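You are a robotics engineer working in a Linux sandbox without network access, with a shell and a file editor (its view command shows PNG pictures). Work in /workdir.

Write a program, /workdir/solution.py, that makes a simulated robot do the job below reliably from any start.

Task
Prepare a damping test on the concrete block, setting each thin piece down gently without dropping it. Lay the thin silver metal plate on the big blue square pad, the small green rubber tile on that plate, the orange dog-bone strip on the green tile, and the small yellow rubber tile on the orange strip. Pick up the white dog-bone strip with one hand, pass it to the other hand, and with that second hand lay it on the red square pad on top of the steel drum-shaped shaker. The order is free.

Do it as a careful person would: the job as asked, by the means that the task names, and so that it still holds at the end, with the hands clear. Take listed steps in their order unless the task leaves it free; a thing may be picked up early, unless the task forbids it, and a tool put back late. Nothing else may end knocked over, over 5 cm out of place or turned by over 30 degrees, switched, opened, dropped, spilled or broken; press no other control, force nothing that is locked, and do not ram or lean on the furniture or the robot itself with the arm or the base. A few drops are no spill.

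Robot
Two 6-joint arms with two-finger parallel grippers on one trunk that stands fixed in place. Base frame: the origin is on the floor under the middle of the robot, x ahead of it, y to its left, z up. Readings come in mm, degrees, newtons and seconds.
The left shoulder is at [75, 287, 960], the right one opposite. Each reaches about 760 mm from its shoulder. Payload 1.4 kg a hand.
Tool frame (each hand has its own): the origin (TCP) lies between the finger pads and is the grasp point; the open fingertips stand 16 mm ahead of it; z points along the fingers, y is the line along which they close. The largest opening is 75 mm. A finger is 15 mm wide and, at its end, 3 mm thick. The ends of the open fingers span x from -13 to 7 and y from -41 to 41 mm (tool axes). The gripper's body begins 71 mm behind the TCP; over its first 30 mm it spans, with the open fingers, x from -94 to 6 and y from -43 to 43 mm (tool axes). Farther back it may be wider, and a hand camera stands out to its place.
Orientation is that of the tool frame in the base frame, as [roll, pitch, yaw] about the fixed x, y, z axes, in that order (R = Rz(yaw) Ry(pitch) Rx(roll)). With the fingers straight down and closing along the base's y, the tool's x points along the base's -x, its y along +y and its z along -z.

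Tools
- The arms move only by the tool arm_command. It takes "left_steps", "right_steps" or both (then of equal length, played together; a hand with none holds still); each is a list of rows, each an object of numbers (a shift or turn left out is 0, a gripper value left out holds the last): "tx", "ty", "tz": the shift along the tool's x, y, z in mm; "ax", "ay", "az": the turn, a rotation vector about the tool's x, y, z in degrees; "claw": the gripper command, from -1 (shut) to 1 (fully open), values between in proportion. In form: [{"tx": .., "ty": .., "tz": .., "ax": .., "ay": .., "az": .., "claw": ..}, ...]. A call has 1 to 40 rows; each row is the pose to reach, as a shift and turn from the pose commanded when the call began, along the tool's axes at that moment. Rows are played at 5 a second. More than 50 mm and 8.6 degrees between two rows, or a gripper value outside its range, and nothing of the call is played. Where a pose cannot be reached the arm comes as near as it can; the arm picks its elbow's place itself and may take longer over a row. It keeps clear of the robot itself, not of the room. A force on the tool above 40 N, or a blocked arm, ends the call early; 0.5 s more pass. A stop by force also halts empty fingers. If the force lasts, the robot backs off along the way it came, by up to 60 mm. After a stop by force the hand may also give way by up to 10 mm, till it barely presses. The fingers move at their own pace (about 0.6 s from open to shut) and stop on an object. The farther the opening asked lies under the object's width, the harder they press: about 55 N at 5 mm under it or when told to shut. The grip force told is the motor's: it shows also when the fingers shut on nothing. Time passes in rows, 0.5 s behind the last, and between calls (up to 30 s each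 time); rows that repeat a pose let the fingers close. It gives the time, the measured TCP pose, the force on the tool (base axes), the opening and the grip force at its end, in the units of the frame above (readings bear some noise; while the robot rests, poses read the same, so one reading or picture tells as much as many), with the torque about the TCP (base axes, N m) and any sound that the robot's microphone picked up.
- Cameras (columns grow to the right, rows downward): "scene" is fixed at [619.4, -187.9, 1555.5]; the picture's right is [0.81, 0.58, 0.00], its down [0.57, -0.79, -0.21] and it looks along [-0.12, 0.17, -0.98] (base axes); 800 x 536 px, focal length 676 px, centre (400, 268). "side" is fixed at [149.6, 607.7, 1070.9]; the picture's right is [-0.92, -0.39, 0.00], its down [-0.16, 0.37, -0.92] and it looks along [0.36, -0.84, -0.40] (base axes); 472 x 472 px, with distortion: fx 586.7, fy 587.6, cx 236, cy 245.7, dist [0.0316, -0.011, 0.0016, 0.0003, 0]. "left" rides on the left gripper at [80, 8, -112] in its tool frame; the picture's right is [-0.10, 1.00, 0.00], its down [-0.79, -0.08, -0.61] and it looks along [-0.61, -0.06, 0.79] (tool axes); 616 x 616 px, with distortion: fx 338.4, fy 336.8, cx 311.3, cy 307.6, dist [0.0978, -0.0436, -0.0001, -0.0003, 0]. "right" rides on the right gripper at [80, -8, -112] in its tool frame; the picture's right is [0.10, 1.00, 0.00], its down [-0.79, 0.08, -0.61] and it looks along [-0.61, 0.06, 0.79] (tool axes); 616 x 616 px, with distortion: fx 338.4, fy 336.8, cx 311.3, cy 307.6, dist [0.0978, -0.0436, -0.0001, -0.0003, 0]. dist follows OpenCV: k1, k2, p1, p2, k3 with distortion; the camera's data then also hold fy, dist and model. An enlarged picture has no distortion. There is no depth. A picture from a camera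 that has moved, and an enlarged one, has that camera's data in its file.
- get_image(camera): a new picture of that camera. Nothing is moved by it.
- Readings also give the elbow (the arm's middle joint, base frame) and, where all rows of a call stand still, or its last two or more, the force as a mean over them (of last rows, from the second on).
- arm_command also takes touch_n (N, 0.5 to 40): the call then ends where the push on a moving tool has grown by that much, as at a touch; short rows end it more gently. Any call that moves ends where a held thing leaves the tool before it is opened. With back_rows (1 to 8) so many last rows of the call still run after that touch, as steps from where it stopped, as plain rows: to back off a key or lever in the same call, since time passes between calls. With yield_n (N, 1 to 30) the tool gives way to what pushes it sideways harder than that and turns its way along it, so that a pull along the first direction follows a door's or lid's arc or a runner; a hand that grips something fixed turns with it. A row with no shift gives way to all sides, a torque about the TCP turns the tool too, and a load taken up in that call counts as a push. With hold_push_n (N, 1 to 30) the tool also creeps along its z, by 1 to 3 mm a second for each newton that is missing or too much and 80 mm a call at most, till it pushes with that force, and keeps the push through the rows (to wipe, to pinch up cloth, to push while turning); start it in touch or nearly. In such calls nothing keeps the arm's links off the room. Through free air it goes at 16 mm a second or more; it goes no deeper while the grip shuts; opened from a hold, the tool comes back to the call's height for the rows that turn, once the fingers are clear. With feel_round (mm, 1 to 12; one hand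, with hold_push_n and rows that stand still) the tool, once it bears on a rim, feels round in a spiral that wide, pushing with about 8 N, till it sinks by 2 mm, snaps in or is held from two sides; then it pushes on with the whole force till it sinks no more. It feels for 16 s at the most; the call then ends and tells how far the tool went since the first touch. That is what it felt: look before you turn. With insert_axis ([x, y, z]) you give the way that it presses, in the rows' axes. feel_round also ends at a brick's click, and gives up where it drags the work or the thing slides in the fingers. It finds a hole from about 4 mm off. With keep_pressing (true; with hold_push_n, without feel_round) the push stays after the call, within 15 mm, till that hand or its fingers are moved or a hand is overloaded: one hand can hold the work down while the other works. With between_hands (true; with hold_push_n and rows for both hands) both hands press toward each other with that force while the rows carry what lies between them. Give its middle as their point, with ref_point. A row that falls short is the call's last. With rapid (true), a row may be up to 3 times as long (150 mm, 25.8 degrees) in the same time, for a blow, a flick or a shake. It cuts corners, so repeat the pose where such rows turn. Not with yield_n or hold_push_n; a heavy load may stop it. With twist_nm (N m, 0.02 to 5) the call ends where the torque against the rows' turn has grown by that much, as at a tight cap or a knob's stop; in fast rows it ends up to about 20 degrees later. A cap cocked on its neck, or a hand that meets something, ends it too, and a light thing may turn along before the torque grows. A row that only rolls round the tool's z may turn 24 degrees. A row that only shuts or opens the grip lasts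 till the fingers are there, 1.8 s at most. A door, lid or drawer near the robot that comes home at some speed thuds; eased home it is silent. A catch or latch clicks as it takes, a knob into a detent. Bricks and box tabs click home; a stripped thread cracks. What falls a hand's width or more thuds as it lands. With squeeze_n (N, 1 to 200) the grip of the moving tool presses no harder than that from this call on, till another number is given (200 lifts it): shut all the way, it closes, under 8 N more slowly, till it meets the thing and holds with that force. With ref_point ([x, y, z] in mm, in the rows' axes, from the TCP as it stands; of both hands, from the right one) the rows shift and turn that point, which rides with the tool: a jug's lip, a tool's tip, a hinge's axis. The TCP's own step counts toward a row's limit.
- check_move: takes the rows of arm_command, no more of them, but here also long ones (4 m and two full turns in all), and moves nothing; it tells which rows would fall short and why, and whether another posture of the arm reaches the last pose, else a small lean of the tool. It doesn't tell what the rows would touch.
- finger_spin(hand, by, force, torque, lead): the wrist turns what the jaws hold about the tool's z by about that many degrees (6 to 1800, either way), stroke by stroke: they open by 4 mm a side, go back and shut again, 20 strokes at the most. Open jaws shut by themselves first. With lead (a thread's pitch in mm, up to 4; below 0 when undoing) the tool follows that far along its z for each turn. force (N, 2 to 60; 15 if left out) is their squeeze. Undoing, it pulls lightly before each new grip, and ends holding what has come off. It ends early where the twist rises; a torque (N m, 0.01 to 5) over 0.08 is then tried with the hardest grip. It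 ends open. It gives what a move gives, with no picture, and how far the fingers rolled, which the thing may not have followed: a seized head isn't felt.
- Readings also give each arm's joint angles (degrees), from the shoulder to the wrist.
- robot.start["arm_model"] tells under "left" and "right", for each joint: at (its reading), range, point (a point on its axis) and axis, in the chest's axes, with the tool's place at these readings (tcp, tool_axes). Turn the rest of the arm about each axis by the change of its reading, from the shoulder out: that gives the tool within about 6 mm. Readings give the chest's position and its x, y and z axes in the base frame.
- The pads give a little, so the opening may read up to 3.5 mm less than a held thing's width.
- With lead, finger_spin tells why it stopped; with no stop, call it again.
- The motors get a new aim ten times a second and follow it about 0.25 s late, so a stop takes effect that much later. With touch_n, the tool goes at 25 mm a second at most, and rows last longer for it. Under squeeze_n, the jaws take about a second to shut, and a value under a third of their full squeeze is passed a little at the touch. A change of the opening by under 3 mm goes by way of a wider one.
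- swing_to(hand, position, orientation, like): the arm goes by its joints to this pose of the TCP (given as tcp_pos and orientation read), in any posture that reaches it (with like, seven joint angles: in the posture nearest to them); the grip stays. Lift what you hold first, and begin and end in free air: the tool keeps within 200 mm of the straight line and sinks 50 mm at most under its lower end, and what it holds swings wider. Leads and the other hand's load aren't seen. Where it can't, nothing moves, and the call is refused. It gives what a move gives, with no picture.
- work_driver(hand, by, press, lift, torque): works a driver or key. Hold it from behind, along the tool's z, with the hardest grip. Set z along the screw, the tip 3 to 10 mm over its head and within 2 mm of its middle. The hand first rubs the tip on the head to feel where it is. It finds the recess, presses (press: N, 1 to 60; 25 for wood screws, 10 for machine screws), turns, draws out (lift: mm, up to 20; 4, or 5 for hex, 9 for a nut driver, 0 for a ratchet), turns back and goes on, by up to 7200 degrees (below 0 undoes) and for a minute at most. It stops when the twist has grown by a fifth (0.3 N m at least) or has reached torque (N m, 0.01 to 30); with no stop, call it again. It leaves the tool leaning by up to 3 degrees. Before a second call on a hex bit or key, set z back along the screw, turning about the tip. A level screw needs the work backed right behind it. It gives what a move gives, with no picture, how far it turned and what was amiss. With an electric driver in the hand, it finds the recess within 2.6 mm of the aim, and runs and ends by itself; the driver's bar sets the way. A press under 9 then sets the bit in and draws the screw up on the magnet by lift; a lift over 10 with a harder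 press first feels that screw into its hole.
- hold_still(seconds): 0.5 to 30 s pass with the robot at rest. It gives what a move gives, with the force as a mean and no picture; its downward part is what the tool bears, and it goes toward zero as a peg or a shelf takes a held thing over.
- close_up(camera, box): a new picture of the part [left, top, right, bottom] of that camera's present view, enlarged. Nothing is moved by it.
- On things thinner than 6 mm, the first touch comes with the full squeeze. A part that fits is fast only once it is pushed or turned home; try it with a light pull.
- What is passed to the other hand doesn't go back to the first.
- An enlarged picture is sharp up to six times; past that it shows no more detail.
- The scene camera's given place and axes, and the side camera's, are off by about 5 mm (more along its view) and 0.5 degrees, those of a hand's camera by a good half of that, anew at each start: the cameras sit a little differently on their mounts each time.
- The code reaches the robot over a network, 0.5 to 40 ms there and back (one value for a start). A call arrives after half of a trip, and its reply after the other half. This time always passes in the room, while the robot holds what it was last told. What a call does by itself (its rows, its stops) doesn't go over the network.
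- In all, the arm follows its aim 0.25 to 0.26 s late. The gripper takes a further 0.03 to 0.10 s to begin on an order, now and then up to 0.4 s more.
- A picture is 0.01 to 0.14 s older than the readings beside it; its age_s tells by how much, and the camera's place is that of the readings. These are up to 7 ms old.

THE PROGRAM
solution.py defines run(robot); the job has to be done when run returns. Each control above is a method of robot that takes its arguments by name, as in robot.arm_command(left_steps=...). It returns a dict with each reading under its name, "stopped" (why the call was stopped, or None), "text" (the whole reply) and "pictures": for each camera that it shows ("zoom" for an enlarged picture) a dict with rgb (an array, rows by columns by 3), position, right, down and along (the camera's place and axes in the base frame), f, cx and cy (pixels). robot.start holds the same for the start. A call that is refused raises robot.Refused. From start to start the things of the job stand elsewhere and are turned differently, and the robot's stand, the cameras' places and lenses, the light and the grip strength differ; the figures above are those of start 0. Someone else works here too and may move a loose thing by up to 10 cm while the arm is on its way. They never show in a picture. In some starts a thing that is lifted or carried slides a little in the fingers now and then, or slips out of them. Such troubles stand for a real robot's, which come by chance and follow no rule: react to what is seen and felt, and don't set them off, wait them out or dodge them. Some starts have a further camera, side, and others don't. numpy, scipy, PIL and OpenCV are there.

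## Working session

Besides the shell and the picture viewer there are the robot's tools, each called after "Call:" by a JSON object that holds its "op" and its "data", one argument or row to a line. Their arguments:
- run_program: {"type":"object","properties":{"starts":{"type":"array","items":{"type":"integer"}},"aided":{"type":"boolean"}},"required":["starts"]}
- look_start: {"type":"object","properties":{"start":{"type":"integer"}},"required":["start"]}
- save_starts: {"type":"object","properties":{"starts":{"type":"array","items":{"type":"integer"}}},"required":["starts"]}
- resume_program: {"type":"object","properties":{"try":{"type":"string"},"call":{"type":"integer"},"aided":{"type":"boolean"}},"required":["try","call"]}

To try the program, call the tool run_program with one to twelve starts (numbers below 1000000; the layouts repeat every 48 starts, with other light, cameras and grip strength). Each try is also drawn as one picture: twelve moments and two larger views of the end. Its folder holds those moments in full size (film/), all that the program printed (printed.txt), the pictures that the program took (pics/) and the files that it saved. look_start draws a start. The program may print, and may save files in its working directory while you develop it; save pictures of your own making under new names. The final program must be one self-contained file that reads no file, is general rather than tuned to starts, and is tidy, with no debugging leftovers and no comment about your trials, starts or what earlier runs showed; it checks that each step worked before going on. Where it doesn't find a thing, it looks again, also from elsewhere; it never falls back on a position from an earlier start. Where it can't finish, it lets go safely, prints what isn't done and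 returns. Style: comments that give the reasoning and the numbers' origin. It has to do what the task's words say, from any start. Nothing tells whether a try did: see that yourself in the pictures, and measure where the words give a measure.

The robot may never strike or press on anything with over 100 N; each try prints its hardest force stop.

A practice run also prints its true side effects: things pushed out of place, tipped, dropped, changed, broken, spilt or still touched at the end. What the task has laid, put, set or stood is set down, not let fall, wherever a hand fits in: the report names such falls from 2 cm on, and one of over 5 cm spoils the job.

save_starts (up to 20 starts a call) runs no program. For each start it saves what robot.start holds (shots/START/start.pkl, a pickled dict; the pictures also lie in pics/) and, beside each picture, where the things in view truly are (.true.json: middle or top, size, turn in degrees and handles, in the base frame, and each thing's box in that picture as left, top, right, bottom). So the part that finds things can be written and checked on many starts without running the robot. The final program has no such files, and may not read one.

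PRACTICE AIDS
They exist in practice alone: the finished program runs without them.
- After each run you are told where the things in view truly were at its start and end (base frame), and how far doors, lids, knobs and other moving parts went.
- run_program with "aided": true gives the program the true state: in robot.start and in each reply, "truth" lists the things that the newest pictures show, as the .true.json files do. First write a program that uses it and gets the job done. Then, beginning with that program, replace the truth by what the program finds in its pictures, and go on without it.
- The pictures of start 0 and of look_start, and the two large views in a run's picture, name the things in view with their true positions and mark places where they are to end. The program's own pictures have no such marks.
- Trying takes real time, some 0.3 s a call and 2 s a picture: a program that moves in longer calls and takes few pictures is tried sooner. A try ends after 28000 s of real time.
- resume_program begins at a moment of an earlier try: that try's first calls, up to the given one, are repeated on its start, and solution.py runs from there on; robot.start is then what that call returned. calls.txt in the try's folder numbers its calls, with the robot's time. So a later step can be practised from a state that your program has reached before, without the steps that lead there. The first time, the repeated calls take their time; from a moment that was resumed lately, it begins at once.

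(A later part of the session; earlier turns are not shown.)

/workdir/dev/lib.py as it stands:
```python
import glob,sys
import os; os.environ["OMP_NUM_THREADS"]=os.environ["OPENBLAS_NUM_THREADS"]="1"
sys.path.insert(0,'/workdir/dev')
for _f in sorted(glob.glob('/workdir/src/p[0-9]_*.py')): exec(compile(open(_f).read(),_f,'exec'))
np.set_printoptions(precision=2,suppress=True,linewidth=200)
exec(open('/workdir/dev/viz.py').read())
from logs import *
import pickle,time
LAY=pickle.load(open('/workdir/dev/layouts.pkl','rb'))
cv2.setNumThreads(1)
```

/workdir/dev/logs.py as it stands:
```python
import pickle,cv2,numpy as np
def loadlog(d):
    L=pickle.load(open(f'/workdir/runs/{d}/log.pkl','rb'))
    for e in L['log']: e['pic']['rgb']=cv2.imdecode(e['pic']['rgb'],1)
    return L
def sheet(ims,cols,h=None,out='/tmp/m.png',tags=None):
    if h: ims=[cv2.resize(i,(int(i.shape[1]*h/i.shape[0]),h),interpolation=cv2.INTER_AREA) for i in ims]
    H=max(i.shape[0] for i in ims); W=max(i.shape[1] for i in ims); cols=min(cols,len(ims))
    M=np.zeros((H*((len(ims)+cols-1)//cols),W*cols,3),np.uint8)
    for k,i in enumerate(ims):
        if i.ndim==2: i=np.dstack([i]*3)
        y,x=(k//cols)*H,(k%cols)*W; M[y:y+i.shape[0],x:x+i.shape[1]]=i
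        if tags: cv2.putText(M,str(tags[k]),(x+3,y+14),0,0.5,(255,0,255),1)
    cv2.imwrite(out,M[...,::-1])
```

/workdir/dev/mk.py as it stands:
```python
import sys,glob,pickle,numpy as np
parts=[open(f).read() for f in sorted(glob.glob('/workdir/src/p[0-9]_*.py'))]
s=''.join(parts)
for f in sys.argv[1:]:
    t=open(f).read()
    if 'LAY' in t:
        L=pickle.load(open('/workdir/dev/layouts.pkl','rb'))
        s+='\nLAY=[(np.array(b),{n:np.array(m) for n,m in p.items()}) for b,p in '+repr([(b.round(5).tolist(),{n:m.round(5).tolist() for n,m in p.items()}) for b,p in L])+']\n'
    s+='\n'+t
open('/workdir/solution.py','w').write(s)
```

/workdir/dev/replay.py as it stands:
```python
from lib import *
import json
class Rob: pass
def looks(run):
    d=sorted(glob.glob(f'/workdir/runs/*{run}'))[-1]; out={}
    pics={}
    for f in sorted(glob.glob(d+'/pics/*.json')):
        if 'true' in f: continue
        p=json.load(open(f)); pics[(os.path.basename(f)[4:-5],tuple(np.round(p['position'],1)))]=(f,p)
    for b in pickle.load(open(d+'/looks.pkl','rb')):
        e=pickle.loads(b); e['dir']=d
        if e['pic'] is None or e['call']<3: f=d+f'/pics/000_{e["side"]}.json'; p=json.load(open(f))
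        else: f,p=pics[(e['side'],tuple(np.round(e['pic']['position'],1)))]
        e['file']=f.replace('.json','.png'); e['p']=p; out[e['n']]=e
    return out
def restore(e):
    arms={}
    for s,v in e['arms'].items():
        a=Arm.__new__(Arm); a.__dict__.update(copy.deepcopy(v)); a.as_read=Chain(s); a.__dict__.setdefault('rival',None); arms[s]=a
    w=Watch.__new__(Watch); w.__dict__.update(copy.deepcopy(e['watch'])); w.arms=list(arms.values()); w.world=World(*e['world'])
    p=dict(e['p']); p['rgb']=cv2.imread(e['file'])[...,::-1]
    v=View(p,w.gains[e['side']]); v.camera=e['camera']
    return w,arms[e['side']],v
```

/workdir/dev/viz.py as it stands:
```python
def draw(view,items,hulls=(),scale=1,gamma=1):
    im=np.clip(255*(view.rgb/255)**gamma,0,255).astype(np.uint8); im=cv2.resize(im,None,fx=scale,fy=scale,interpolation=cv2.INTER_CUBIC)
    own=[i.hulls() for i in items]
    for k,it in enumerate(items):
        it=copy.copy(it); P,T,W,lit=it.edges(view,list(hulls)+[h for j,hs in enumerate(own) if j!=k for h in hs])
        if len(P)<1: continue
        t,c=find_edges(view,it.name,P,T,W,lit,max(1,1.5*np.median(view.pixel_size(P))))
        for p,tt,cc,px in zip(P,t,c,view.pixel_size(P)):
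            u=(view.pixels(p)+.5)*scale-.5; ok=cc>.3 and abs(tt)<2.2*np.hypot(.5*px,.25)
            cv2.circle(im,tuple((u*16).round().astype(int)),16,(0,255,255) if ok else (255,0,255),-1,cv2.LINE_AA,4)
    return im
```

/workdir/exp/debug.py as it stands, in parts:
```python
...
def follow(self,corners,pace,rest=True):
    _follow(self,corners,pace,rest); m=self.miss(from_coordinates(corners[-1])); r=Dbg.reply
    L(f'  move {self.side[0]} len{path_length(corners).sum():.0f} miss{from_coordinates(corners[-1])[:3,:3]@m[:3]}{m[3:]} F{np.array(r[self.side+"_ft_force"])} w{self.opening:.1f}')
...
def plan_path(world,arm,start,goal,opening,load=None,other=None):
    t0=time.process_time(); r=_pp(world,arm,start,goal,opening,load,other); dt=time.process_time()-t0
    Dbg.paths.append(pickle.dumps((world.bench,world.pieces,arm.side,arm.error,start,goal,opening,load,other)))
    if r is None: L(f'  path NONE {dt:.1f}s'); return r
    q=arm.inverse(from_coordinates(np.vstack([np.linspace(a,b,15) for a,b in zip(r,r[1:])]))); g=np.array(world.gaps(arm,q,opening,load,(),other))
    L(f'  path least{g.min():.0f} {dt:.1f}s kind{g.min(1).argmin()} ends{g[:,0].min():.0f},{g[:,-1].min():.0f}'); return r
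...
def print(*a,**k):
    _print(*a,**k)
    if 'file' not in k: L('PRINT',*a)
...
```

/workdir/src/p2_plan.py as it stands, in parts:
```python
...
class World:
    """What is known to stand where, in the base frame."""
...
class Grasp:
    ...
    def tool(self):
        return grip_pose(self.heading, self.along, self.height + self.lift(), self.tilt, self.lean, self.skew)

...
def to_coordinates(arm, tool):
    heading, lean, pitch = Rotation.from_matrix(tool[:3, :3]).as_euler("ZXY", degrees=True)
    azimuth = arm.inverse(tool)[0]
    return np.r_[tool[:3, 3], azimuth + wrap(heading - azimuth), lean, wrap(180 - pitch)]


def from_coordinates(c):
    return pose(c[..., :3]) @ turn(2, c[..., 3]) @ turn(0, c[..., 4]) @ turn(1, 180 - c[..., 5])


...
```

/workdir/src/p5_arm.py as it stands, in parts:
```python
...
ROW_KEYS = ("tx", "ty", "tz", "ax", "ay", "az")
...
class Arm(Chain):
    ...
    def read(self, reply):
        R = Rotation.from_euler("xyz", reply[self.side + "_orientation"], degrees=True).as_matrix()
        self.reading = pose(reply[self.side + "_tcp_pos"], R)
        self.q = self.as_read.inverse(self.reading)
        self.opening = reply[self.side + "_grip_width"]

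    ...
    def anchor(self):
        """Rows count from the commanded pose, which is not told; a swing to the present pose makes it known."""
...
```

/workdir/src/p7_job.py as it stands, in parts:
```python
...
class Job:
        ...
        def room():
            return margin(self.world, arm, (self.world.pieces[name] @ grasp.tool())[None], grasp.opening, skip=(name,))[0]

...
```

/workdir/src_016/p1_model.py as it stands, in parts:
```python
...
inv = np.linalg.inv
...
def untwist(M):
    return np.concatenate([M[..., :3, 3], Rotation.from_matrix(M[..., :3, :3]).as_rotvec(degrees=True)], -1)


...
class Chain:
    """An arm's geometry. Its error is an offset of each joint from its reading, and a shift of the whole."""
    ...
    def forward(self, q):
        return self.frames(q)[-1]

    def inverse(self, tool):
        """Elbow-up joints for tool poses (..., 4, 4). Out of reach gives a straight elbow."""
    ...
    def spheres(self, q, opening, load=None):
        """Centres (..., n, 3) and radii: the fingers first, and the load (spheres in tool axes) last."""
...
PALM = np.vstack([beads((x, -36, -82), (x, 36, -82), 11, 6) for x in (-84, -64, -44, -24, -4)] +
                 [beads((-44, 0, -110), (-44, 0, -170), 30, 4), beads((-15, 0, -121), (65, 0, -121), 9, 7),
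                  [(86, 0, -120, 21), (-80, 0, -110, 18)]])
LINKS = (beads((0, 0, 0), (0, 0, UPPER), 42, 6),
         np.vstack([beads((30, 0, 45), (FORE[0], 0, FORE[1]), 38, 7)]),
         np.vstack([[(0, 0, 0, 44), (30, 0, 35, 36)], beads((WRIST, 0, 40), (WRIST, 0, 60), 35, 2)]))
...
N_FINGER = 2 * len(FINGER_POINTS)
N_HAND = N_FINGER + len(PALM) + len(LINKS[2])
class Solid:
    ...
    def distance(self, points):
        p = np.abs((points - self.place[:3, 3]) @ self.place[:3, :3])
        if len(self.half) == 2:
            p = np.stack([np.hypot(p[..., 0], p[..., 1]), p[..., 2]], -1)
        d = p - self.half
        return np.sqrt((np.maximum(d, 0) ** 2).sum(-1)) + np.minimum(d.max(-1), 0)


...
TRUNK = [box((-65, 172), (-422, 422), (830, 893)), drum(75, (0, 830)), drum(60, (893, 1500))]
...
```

View /tmp/m.png

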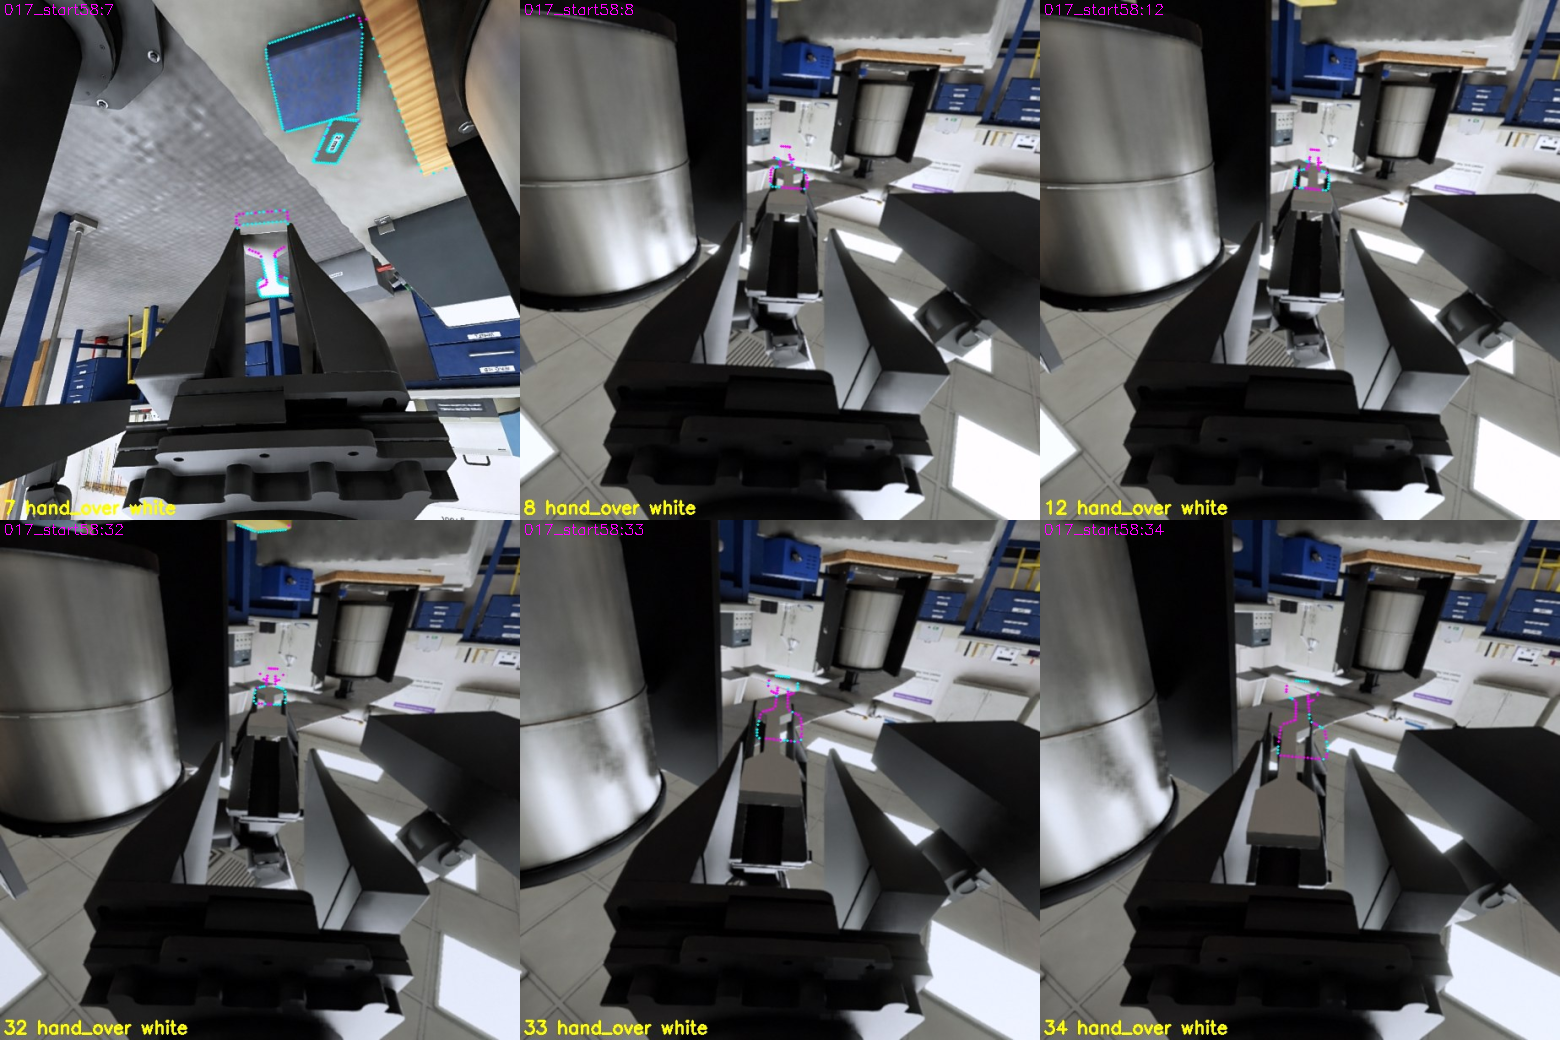

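```bash
cd /workdir && sed -n 163,168p runs/017_start58/calls.txt | cut -c1-300; cd dev; cat > tmp_t.py <<'EOF'
from replay import *
d='/workdir/runs/017_start58'
b,P,side,err,start,goal,opening,load,other=pickle.loads(pickle.load(open(d+'/paths.pkl','rb'))[-1])
w=World(b,P); arm=Chain(side,err); r=plan_path(w,arm,start,goal,opening,load,other); print(r.round(0))
c=np.vstack([np.linspace(a,b_,9) for a,b_ in zip(r,r[1:])]); q=arm.inverse(from_coordinates(c)); print(np.c_[q,arm.room(q)].round(0))
EOF
python3 tmp_t.py
```

```text
163 454.7 s arm_command
164 454.8 s get_image
165 462.9 s arm_command
166 464.0 s arm_command
167 465.1 s arm_command
168 466.3 s arm_command
[[419. 257. 631. -49.  -0.  11.]
 [225. 308. 667.   6.   2.   3.]
 [294. 451. 631.  50.  -2.  24.]
 [317. 513. 607.  93.   0.  15.]]
[[ -7.  58. 108.   4.  -6.  42.  60.]
 [ -7.  55. 115.   0.  -5.  36.  60.]
 [ -7.  53. 121.  -3.  -3.  29.  54.]
 [ -6.  50. 126.  -6.  -2.  23.  49.]
 [ -5.  48. 132.  -8.  -0.  17.  43.]
 [ -4.  46. 137. -10.   1.  12.  38.]
 [ -2.  44. 142. -12.   2.   6.  33.]
 [ -0.  42. 147. -14.   2.   2.  28.]
 [  2.  41. 151. -16.   3.  -3.  24.]
 [  2.  41. 151. -16.   3.  -3.  24.]
 [  8.  42. 151. -20.   3.  -2.  24.]
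 [ 14.  43. 151. -24.   2.  -2.  24.]
 [ 18.  44. 150. -27.   2.  -3.  25.]
 [ 22.  46. 149. -30.   2.  -5.  26.]
 [ 26.  47. 148. -33.   3.  -7.  27.]
 [ 29.  49. 147. -36.   4.  -9.  28.]
 [ 31.  51. 145. -39.   5. -12.  30.]
 [ 32.  53. 143. -41.   7. -16.  32.]
 [ 32.  53. 143. -41.   7. -16.  32.]
 [ 33.  53. 140. -37.   8. -20.  35.]
 [ 34.  54. 137. -32.  10. -25.  38.]
 [ 35.  54. 134. -28.  11. -29.  41.]
 [ 36.  55. 130. -24.  12. -33.  45.]
 [ 37.  56. 127. -19.  13. -38.  48.]
 [ 38.  57. 123. -15.  13. -42.  52.]
 [ 39.  59. 120. -11.  13. -47.  55.]
 [ 40.  60. 117.  -7.  13. -51.  58.]]
```

View /workdir/runs/017_start58/film.png

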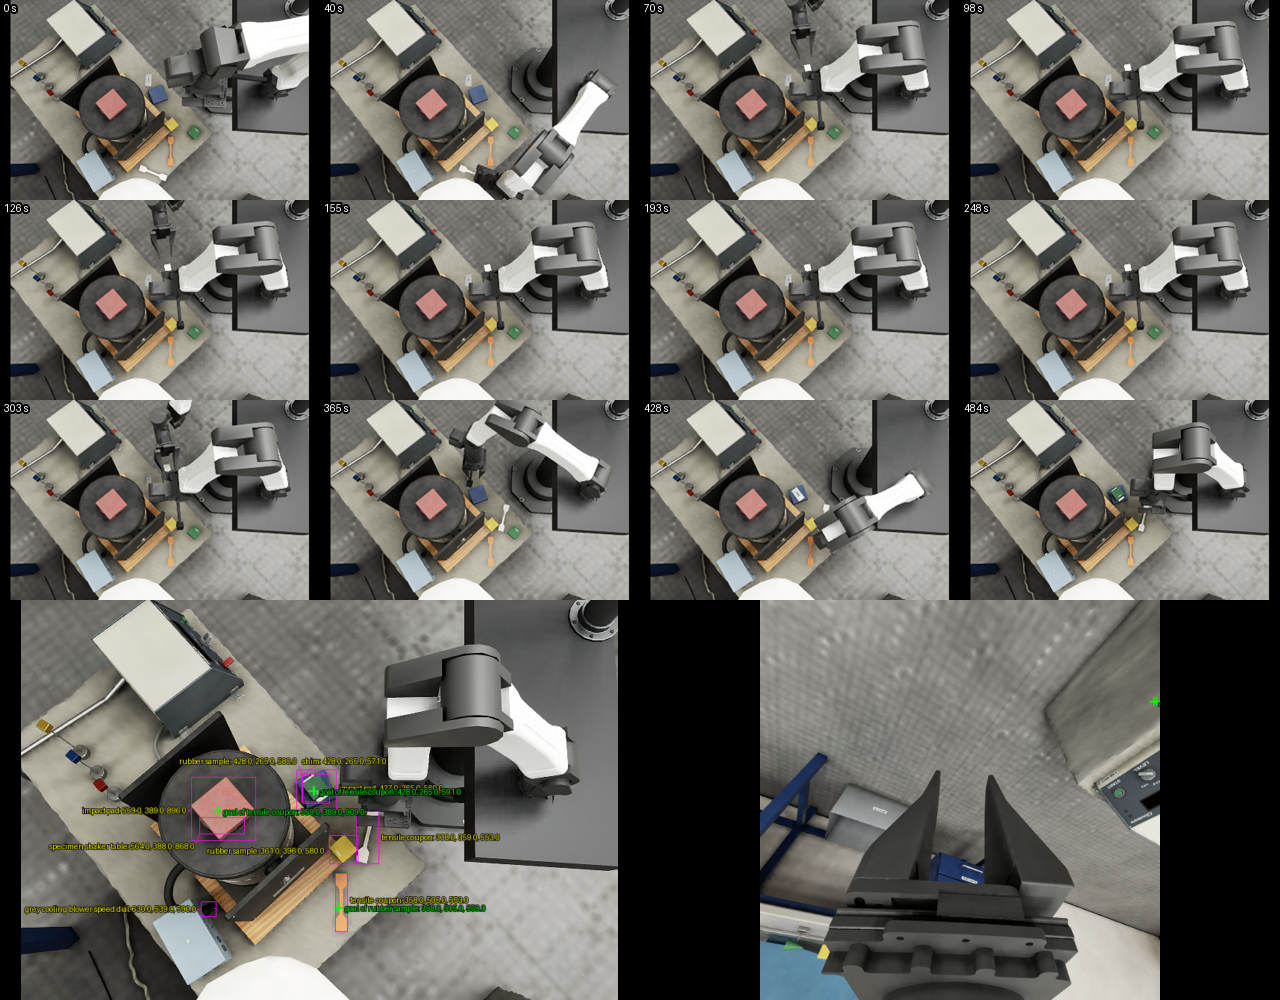

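```bash
cd /workdir && cat > exp/x58.py <<'EOF'
np.set_printoptions(precision=1,suppress=True,linewidth=200)
def run(robot):
    r=robot.hold_still(seconds=0.5)
    class R: pass
    st=dict(r); st['pictures']={s:robot.get_image(camera=s)['pictures'][s] for s in('left','right')}
    class W:
        start=st; Refused=robot.Refused
        def __getattr__(s,k):
            def g(**kw):
                x=getattr(robot,k)(**kw); W.last=x; return x
            return g
    w=W(); a,b=Arm(w,'left'),Arm(w,'right'); a.partner=b; b.partner=a; a.gape=37; a.anchor()
    print(a.q)
    c=np.array([[419,257,631,-49,0,11],[225,308,667,6,2,3],[294,451,631,50,-2,24],[317,513,607,93,0,15]],float); c[0]=to_coordinates(a,a.tool())
    cc=np.vstack([np.linspace(x,y,10)[1:] for x,y in zip(c,c[1:])]); T=from_coordinates(cc)
    rows=[dict(zip(ROW_KEYS,v.tolist())) for v in untwist(inv(a.reading)@T)]
    print(robot.check_move(left_steps=rows)['text'][:1500])
    try: a.follow(c,38)
    except Trouble as e: print(e)
    print(W.last['text'][:1200]); print(a.q)
    robot.get_image(camera='scene')
EOF
python3 dev/mk.py exp/x58.py
```

```text
(no output)
```

Call:
{"op": "resume_program", "data": {
  "try": "017_start58",
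  "call": 164
}}

```text
start 58: the program ran to its end; ended at 458 s after 7 calls; force stops 0; side effects: none; picture: runs/018_start58/film.png
truly, at the start (base frame, mm): shim middle [476.0, 196.0, 551.0], turned -89.0 degrees; impact pad middle [427.0, 264.0, 560.0], turned 24.0 degrees; rubber sample middle [260.0, 421.0, 558.0], turned 141.0 degrees; tensile coupon middle [358.0, 505.0, 553.0], turned -87.0 degrees; tensile coupon middle [426.0, 600.0, 553.0], turned -18.0 degrees; impact pad middle [559.0, 389.0, 896.0], turned -45.0 degrees; rubber sample middle [361.0, 396.0, 580.0], turned -45.0 degrees; specimen shaker table middle [564.0, 388.0, 868.0], slid to -0.0 (shut -5.0, open 5.0)
truly, at the end (base frame, mm): shim middle [428.0, 266.0, 571.0], turned -50.0 degrees; impact pad middle [428.0, 266.0, 560.0], turned 25.0 degrees; rubber sample middle [430.0, 264.0, 580.0], turned 40.0 degrees; tensile coupon middle [358.0, 505.0, 553.0], turned -87.0 degrees; tensile coupon middle [308.0, 358.0, 553.0], turned 80.0 degrees; impact pad middle [559.0, 389.0, 896.0], turned -45.0 degrees; rubber sample middle [361.0, 396.0, 580.0], turned -45.0 degrees; specimen shaker table middle [564.0, 388.0, 868.0], slid to -0.0 (shut -5.0, open 5.0); grey cooling blower speed dial middle [630.0, 539.0, 590.0], turned to 0.0 degrees (shut 0.0, open 100.0)
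truly, parts that move: specimen shaker table slides from -5 (shut) to 5 (open) mm: -0 at the start, -0 to -0 on the way, -0 at the end; grey cooling blower speed dial turns from 0 (shut) to 100 (open) degrees: 0 at the start, 0 to 0 on the way, 0 at the end; sweep controller power switch turns from 0 (shut) to 44 (open) degrees: -0 at the start, -0 to -0 on the way, -0 at the end; sweep controller level dial turns from 0 (shut) to 100 (open) degrees: 0 at the start, 0 to 0 on the way, 0 at the end; sweep controller start button slides from 0 (shut) to 3 (open) mm: -0 at the start, -0 to -0 on the way, -0 at the end
[ -7.5  58.1 107.9   4.2  -6.4  42.1]
left hand would fall short: row 8, 9, 10 (row 8: the arm would meet the robot's body; short by 6.0 mm and 2.0 degrees; another posture of the arm reaches the last pose)
the left arm fell short: it did not follow its rows
time: 458.3
left_tcp_pos: [255.7, 301.2, 661.9]
left_orientation: [178.0, 4.3, 178.0]
left_ft_force: [1.0, 0.3, -3.3]
left_wrist_torque: [-0.02, 0.04, -0.02]
left_grip_width: 37.0
left_grasp_force: 0.1
left_joint angles: [1.5, 42.1, 0.0, 146.0, -12.4, 92.0, -0.5]
left_elbow: [258.0, 295.1, 1157.0]
left hand out of reach, approached as far as the arm can: row 11 (row 11: the arm would meet the robot's body; short by 7.0 mm and 2.0 degrees)
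right_tcp_pos: [337.3, -401.3, 993.6]
right_orientation: [-179.8, 9.9, 160.3]
right_ft_force: [0.7, 0.6, 0.3]
right_wrist_torque: [0.0, -0.01, 0.01]
right_grip_width: 31.4
right_grasp_force: 0.0
right_joint angles: [-20.0, 5.5, 0.0, 94.8, 69.8, 90.1, -0.3]
right_elbow: [101.8, -316.5, 1225.9]
left joints allow a turn about the tool's z of: [130.0, 0.0]
chest position: [0.1, -0.1, 960.3]
chest axes: [[1.0, 0.0, 0.0], [0.0, 1.0, 0.0], [0.0, 0.0, 1.0]]
[ -1.4  42.1 146.1 -12.6   2.    0.6]
```

```bash
cd /workdir && cat > exp/xg.py <<'EOF'
import pickle,re
def run(robot):
    a=Arm(robot,'left'); rng=np.random.default_rng(0); out=[]
    ch=Chain('left')
    q=rng.uniform((-75,15,95,-60,-35,-110),(75,85,172,50,35,110),(30000,6)); T=ch.forward(q)
    ok=(T[:,2,2]<-0.3)&(T[:,2,3]>560)&(T[:,2,3]<950)&(T[:,0,3]>150); q,T=q[ok],T[ok]
    C,r=ch.spheres(q,40); n=N_HAND+len(LINKS[1]); d=np.min([s.distance(C)-r for s in TRUNK],0)[:,:n]; g=d.min(1)
    ids=np.flatnonzero((g>-5)&(g<60))[:330]
    for i in ids:
        # in front of the pose, then the pose
        far=ch.forward(np.array([q[i,0],35,100,20,0,0.]))
        rows=[dict(zip(ROW_KEYS,v.tolist())) for v in untwist(inv(a.reading)@np.array([far,T[i]]))]
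        try: t=robot.check_move(left_steps=rows)['text']
        except robot.Refused as e: t='REF '+str(e)
        out.append((q[i],g[i],d[i].argmin(),t))
    pickle.dump(out,open('guard.pkl','wb')); print(len(out),out[0][3][:200])
EOF
python3 dev/mk.py exp/xg.py
```

```text
(no output)
```

Call:
{"op": "resume_program", "data": {
  "try": "017_start58",
  "call": 2
}}

```text
start 58: the program crashed; ended at 2 s after 0 calls; force stops 0; side effects: none; picture: runs/019_start58/film.png
truly, at the start (base frame, mm): shim middle [476.0, 196.0, 551.0], turned -89.0 degrees; impact pad middle [427.0, 264.0, 560.0], turned 24.0 degrees; rubber sample middle [260.0, 421.0, 558.0], turned 141.0 degrees; tensile coupon middle [358.0, 505.0, 553.0], turned -87.0 degrees; tensile coupon middle [426.0, 600.0, 553.0], turned -18.0 degrees; impact pad middle [559.0, 389.0, 896.0], turned -45.0 degrees; rubber sample middle [361.0, 396.0, 580.0], turned -45.0 degrees; specimen shaker table middle [564.0, 388.0, 868.0], slid to -0.0 (shut -5.0, open 5.0)
truly, at the end (base frame, mm): shim middle [476.0, 196.0, 551.0], turned -89.0 degrees; impact pad middle [427.0, 264.0, 560.0], turned 24.0 degrees; rubber sample middle [260.0, 421.0, 558.0], turned 141.0 degrees; tensile coupon middle [358.0, 505.0, 553.0], turned -87.0 degrees; tensile coupon middle [426.0, 600.0, 553.0], turned -18.0 degrees; impact pad middle [559.0, 389.0, 896.0], turned -45.0 degrees; rubber sample middle [361.0, 396.0, 580.0], turned -45.0 degrees; specimen shaker table middle [564.0, 388.0, 868.0], slid to -0.0 (shut -5.0, open 5.0)
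truly, parts that move: specimen shaker table slides from -5 (shut) to 5 (open) mm: -0 at the start, -0 to -0 on the way, -0 at the end
Traceback (most recent call last):
  File "solution.py", line 1995, in run
    a=Arm(robot,'left'); rng=np.random.default_rng(0); out=[]
  File "solution.py", line 1196, in __init__
    self.mount = inv(self.reading) @ View(robot.start["pictures"][side], 1).camera
                                          ~~~~~~~~~~~~~~~~~~~~~~~^^^^^^
KeyError: 'left'
```

```bash
cd /workdir && python3 - <<'EOF'
s=open('exp/xg.py').read()
s=s.replace("a=Arm(robot,'left');","a=Arm.__new__(Arm); a.side='left'; a.as_read=Chain('left'); a.read(robot.hold_still(seconds=0.5));")
open('exp/xg.py','w').write(s)
EOF
python3 dev/mk.py exp/xg.py
```

```text
(no output)
```

Call:
{"op": "resume_program", "data": {
  "try": "017_start58",
  "call": 2
}}

```text
start 58: the program ran to its end; ended at 14 s after 331 calls; force stops 0; side effects: none; picture: runs/020_start58/film.png
truly, at the start (base frame, mm): shim middle [476.0, 196.0, 551.0], turned -89.0 degrees; impact pad middle [427.0, 264.0, 560.0], turned 24.0 degrees; rubber sample middle [260.0, 421.0, 558.0], turned 141.0 degrees; tensile coupon middle [358.0, 505.0, 553.0], turned -87.0 degrees; tensile coupon middle [426.0, 600.0, 553.0], turned -18.0 degrees; impact pad middle [559.0, 389.0, 896.0], turned -45.0 degrees; rubber sample middle [361.0, 396.0, 580.0], turned -45.0 degrees; specimen shaker table middle [564.0, 388.0, 868.0], slid to -0.0 (shut -5.0, open 5.0)
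truly, at the end (base frame, mm): shim middle [476.0, 196.0, 551.0], turned -89.0 degrees; impact pad middle [427.0, 264.0, 560.0], turned 24.0 degrees; rubber sample middle [260.0, 421.0, 558.0], turned 141.0 degrees; tensile coupon middle [358.0, 505.0, 553.0], turned -87.0 degrees; tensile coupon middle [426.0, 600.0, 553.0], turned -18.0 degrees; impact pad middle [559.0, 389.0, 896.0], turned -45.0 degrees; rubber sample middle [361.0, 396.0, 580.0], turned -45.0 degrees; specimen shaker table middle [564.0, 388.0, 868.0], slid to -0.0 (shut -5.0, open 5.0)
truly, parts that move: specimen shaker table slides from -5 (shut) to 5 (open) mm: -0 at the start, -0 to -0 on the way, -0 at the end
330 every row is in reach
```

```bash
cd /workdir/dev && cat > tmp_t.py <<'EOF'
from lib import *
import re,collections
out=pickle.load(open('/workdir/runs/020_start58/guard.pkl','rb'))
print(N_FINGER,N_FINGER+len(PALM),N_HAND,N_HAND+len(LINKS[1]))
print(collections.Counter(re.sub(r'[\d.]+','#',o[3])[:110] for o in out))
by=collections.defaultdict(list)
for q,g,k,t in out: by[int(k)].append((round(g),'body' in t))
for k,v in sorted(by.items()): print(k,'bad',sorted(g for g,b in v if b)[-12:],'ok',sorted(g for g,b in v if not b)[:12])
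ch=Chain('left'); C,r=ch.spheres(np.array([-1.4,42.1,146.1,-12.6,2,.6]),37); d=np.min([s.distance(C)-r for s in TRUNK],0)[:N_HAND+7]; print(d.argsort()[:4],np.sort(d)[:4],C[d.argmin()])
EOF
python3 tmp_t.py
```

```text
42 85 89 96
Counter({'every row is in reach': 263, "left hand would fall short: row # (row #: the arm would meet the robot's body; short by # mm and # degrees; no": 46, "left hand would fall short: row # (row #: the arm would meet the robot's body; short by # mm and # degrees; an": 19, "left hand would fall short: row #, # (row #: the arm would meet the robot's body; short by # mm and # degrees;": 2})
0 bad [] ok [29]
11 bad [4] ok []
12 bad [] ok [22, 47]
18 bad [] ok [44, 58]
21 bad [] ok [6]
30 bad [11] ok [12, 36]
40 bad [] ok [10]
42 bad [21, 56] ok [6, 17, 21, 27, 29]
47 bad [] ok [49]
48 bad [6] ok [43]
59 bad [] ok [17]
65 bad [36] ok []
66 bad [7, 29] ok [24, 28, 29, 34, 55, 55, 57]
71 bad [19] ok [31]
73 bad [0, 4, 18] ok [49]
74 bad [3] ok [42]
75 bad [-3, 35, 58] ok [-4, -1, 1, 3, 6, 7, 8, 11, 13, 15, 15, 25]
78 bad [] ok [-1]
80 bad [1, 5, 11] ok [32]
83 bad [8, 13, 17, 20, 24, 26, 27, 31, 32, 35, 42, 44] ok [-2, -1, 2, 5, 5, 5, 6, 8, 9, 9, 10, 11]
84 bad [-3] ok []
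85 bad [0, 5, 9, 15, 16, 17, 17, 20, 21, 29, 47, 52] ok [-4, -4, -3, -2, -2, -1, -1, -1, 0, 0, 0, 2]
91 bad [] ok [42]
92 bad [] ok [8, 30, 41, 58]
93 bad [] ok [15, 53, 55, 56]
94 bad [1, 3, 10, 27] ok [20, 32, 56, 59]
[83 82 81 80] [34.01 44.35 47.4  53.22] [161.09 300.51 774.99]
```

```bash
cd /workdir && ls && wc -l src/*.py && cat src/p5_arm.py
```

```text
__pycache__
dev
exp
pics
runs
shots
solution.py
src
src_013
src_014
src_016
start0
  215 src/p1_model.py
  449 src/p2_plan.py
  500 src/p3_vision.py
  209 src/p5_arm.py
  190 src/p6_watch.py
  428 src/p7_job.py
 1991 total


# ----------------------------------------------------------------------------
# An arm: where it truly is, and how to bring it to a pose despite friction
# ----------------------------------------------------------------------------
class Trouble(Exception):
    """A step did not work out; the job looks again and goes on from what it sees."""


ROW_KEYS = ("tx", "ty", "tz", "ax", "ay", "az")
# Degrees that each joint stays behind its aim through friction; refined as the arm moves.
LAG = np.array([0.22, 0.72, 0.3, 0.45, 0.35, 0.28])
# The readings' error is taken as an offset of each joint (degrees; together the 2 to 6 degrees
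# at the hand) and a shift of the whole arm (mm), which also takes up the scene camera's error.
ERROR_SPREAD = (1.0, 1.0, 1.2, 2.3, 2.0, 2.0, 10, 10, 4)


def play_in_fingers(hold, amount):
    """Covariance of a held piece. It can slide along the fingers' faces and swing between them."""
    return seen_from(spread(*amount * np.array([3, 0.4, 3, 1.2, 5, 1.2])), inv(pose(TIP)) @ hold)


class Arm(Chain):
    def __init__(self, robot, side):
        super().__init__(side)
        self.robot, self.as_read, self.partner = robot, Chain(side), None
        self.read(robot.start)
        self.aim = self.q.copy()
        self.lag = np.array([-LAG, LAG])
        self.gape = 75.0  # the opening that is asked for
        self.doubt = spread(*ERROR_SPREAD)
        self.mount = inv(self.reading) @ View(robot.start["pictures"][side], 1).camera
        self.mount_errors = []
        # The held piece, the width it is gripped by, its pose in tool axes and the covariance of that.
        self.load, self.width, self.hold, self.hold_doubt = None, None, None, None
        self.rival = None    # another pose of it that one picture has suggested, its covariance, and from where
        self.dropped = None  # a piece that has slipped out, and where
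        self.adrift = True   # whether the commanded pose is unknown, as after a stop

    def read(self, reply):
        R = Rotation.from_euler("xyz", reply[self.side + "_orientation"], degrees=True).as_matrix()
        self.reading = pose(reply[self.side + "_tcp_pos"], R)
        self.q = self.as_read.inverse(self.reading)
        self.opening = reply[self.side + "_grip_width"]

    def tool(self):
        return self.forward(self.q)

    def tip(self):
        return apply(self.tool(), TIP)

    def joints_for(self, tools):
        return np.clip(self.inverse(tools), np.maximum(Q_MIN, (-180, -180, STRAIGHT + 4, -180, -180, -180)), Q_MAX)

    def holds(self, width):
        """The pads give by up to 3.5 mm."""
        return width - 4.5 < self.opening < width + 2.5

    def take(self, name, width, hold, play):
        self.load, self.width, self.hold, self.hold_doubt = name, width, hold, play_in_fingers(hold, play)
        self.rival = None

    def load_spheres(self):
        return piece_spheres(self.load, self.hold) if self.load else None

    def body(self):
        return self.spheres(self.q, self.opening, self.load_spheres())

    def hulls(self):
        return arm_hulls(self.frames(self.q), self.opening)

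    # What the hand's camera tells about the arm

    def mount_error(self):
        return np.median(self.mount_errors, 0) if self.mount_errors else np.zeros(3)

    def camera(self, change=0.0):
        return Chain(self.side, self.error + change).forward(self.q) @ pose(-self.mount_error()) @ self.mount

    def place_camera(self, view):
        """Takes the newest reading from a picture, checks the mount by the fingers in it and puts its camera right."""
        self.reading = view.camera @ inv(self.mount)
        self.q = self.as_read.inverse(self.reading)
        if not self.load and len(self.mount_errors) < 7 and self.opening > 20:
            fingers, view.camera = Fingers(pose(self.mount_error()), self.opening), self.mount
            fit(view, [fingers], EXACT, reaches=(8, 6, 4, 2.5, 1.5, 1, 0.7))
            if fingers.support > 0.7:
                self.mount_errors.append(fingers.pose[:3, 3])
        view.camera = self.camera()

    def sensitivity(self):
        return np.stack([untwist(inv(self.camera()) @ self.camera(0.01 * e)) / 0.01 for e in np.eye(9)], 1)

    def camera_covariance(self):
        J = self.sensitivity()
        return J @ self.doubt @ J.T

    def learn(self, camera, covariance):
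        """Kalman update from a fitted camera pose; the fit has already weighed it against the expected one."""
        before = self.camera_covariance()
        gain = self.doubt @ self.sensitivity().T @ inv(before)
        for _ in range(3):
            self.error = self.error + gain @ untwist(inv(self.camera()) @ camera)
        self.doubt = self.doubt - gain @ (before - covariance) @ gain.T

    # Moving

    def anchor(self):
        """Rows count from the commanded pose, which is not told; a swing to the present pose makes it known."""
        angles = Rotation.from_matrix(self.reading[:3, :3]).as_euler("xyz", degrees=True)
        self.aim = self.q
        try:
            reply = self.robot.swing_to(hand=self.side, position=self.reading[:3, 3].tolist(), orientation=angles.tolist())
            self.read(reply)
            self.adrift = bool(reply["stopped"])
        except self.robot.Refused:
            pass

    def play(self, aims):
        """Sends joint aims as rows, with more put in where a step would near the limit of 50 mm or 8.6 degrees."""
        aims = np.vstack([self.aim, aims])
        while True:
            poses = self.as_read.forward(aims)
            steps = untwist(inv(poses[:-1]) @ poses[1:])
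            long = np.flatnonzero((norm(steps[:, :3], axis=1) > 48) | (norm(steps[:, 3:], axis=1) > 8.3))
            if not len(long):
                break
            aims = np.insert(aims, long + 1, (aims[long] + aims[long + 1]) / 2, 0)
        for first in range(1, len(aims), 40):
            part, q, place = aims[first:first + 40], self.q, self.reading[:3, 3]
            rows = [dict(zip(ROW_KEYS, v.tolist()), claw=float(self.gape / 37.5 - 1))
                    for v in untwist(inv(self.as_read.forward(self.aim)) @ self.as_read.forward(part))]
            reply = self.robot.arm_command(**{self.side + "_steps": rows})
            self.read(reply)
            self.partner.read(reply)
            # Play in the gears and sag change the error: by 0.1 degrees with any move, more with a long one.
            moved = np.abs(self.q - q)
            self.doubt = self.doubt + spread(*(np.minimum(moved / 2, 0.1) + 0.008 * moved),
                                             *[0.2 + 0.006 * norm(self.reading[:3, 3] - place)] * 3)
            stopped = reply["stopped"] or (np.abs(self.q - part[-1]).max() > 8 and "it did not follow its rows")
            self.aim = self.q.copy() if reply["stopped"] else part[-1]
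            self.adrift |= bool(stopped)
            for arm in (self, self.partner):
                if arm.load and not arm.holds(arm.width):
                    arm.dropped, arm.load = (arm.load, apply(arm.tool(), arm.hold[:3, 3])), None
                    raise Trouble(f"the {arm.dropped[0]} piece slipped out of the {arm.side} hand")
            if stopped:
                raise Trouble(f"the {self.side} arm fell short: {stopped}")

    def glide(self, q, rest=True):
        """Moves through joint angles. Each joint's aim leads by its friction in the way that it is going.
        To rest, the aims are then taken back to the middle of the friction, or the joints would creep on."""
        trail = np.vstack([self.q] * 4 + [q])
        way = np.clip((q - trail[:-4]) / 0.08, -1, 1)
        aims = q + self.lag.mean(0) + way * (self.lag[1] - self.lag[0]) / 2
        self.play(np.vstack([aims, aims[-1]] + [q[-1] + self.lag.mean(0)] * rest))
        if rest:
            for j in np.flatnonzero(np.abs(q[-1] - trail[-5]) > 0.15):
                self.lag[int(way[-1, j] > 0), j] += 0.35 * np.clip(q[-1, j] - self.q[j], -0.6, 0.6)
            self.lag = np.clip(self.lag, np.array([-LAG, LAG]) - 0.7, np.array([-LAG, LAG]) + 0.7)  # more is a touch

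    def follow(self, corners, pace, rest=True):
        """Along straight legs, at most `pace` mm a row (a joint's degree counts as 4 mm), easing in and out."""
        c = np.vstack([corners[0]] + [np.linspace(a, b, 25)[1:] for a, b in zip(corners, corners[1:])])
        q = self.joints_for(from_coordinates(c))
        way = np.r_[0, np.cumsum(np.maximum(path_length(c), 4 * np.abs(np.diff(q, axis=0)).max(1)) + 1e-6)]
        speed = np.ones(int(way[-1] / pace) + 4)
        speed[:2], speed[-3:] = (0.35, 0.75), speed[-3:] * (0.75, 0.45, 0.15)
        s = way[-1] * np.cumsum(speed) / speed.sum()
        self.glide(np.stack([np.interp(s, way, angles) for angles in q.T], 1), rest)

    def straight(self, tool, pace=12.0, rest=True):
        self.follow(np.array([to_coordinates(self, M) for M in (self.tool(), tool)]), pace, rest)

    def miss(self, tool):
        """How far the fingertips are from where a pose puts them (mm, tool axes), and the turn (degrees)."""
        return untwist(inv(tool @ pose(TIP)) @ self.tool() @ pose(TIP))

    def settle(self, tool, tolerance=1.5, tries=4):
        """The joints stick and slip by about 1 mm at the hand, so a pose may take several goes."""
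        for _ in range(tries):
            miss = self.miss(tool)
            if norm(miss[:3]) < tolerance and norm(miss[3:]) < 0.7 * tolerance:
                break
            self.straight(tool)

    def touch_down(self, tool):
        """Lowers the hand to a pose, and on by 2.5 mm at a time until it no longer follows. Friction hides
        a light touch in the force reading, but the arm is so soft that this presses with only 2 or 3 N."""
        self.straight(tool, 3, rest=False)
        stalls = 0
        for depth in (2.5, 5, 7.5, 10):
            before = self.tip()[2]
            step = self.joints_for(raised(tool, -depth)) - self.joints_for(raised(tool, 2.5 - depth))
            self.play([self.aim + step / 2, self.aim + step])
            height = self.tip()[2] - apply(tool, TIP)[2]
            stalls = stalls + 1 if before - self.tip()[2] < 1 and height > 2 - depth else 0
            if stalls > (height > 2.5):  # a stall that comes early may be only a joint sticking
                return True
        return False

    def relax(self, kept=0.0):
        """Takes back all but a share of the pressing, which would make the hand slide when the fingers move."""
        neutral = self.q + self.lag.mean(0)
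        self.play([neutral + kept * (self.aim - neutral)])

    def grip(self, opening):
        self.gape = min(opening, 75)
        self.play([self.aim] * 2)
```

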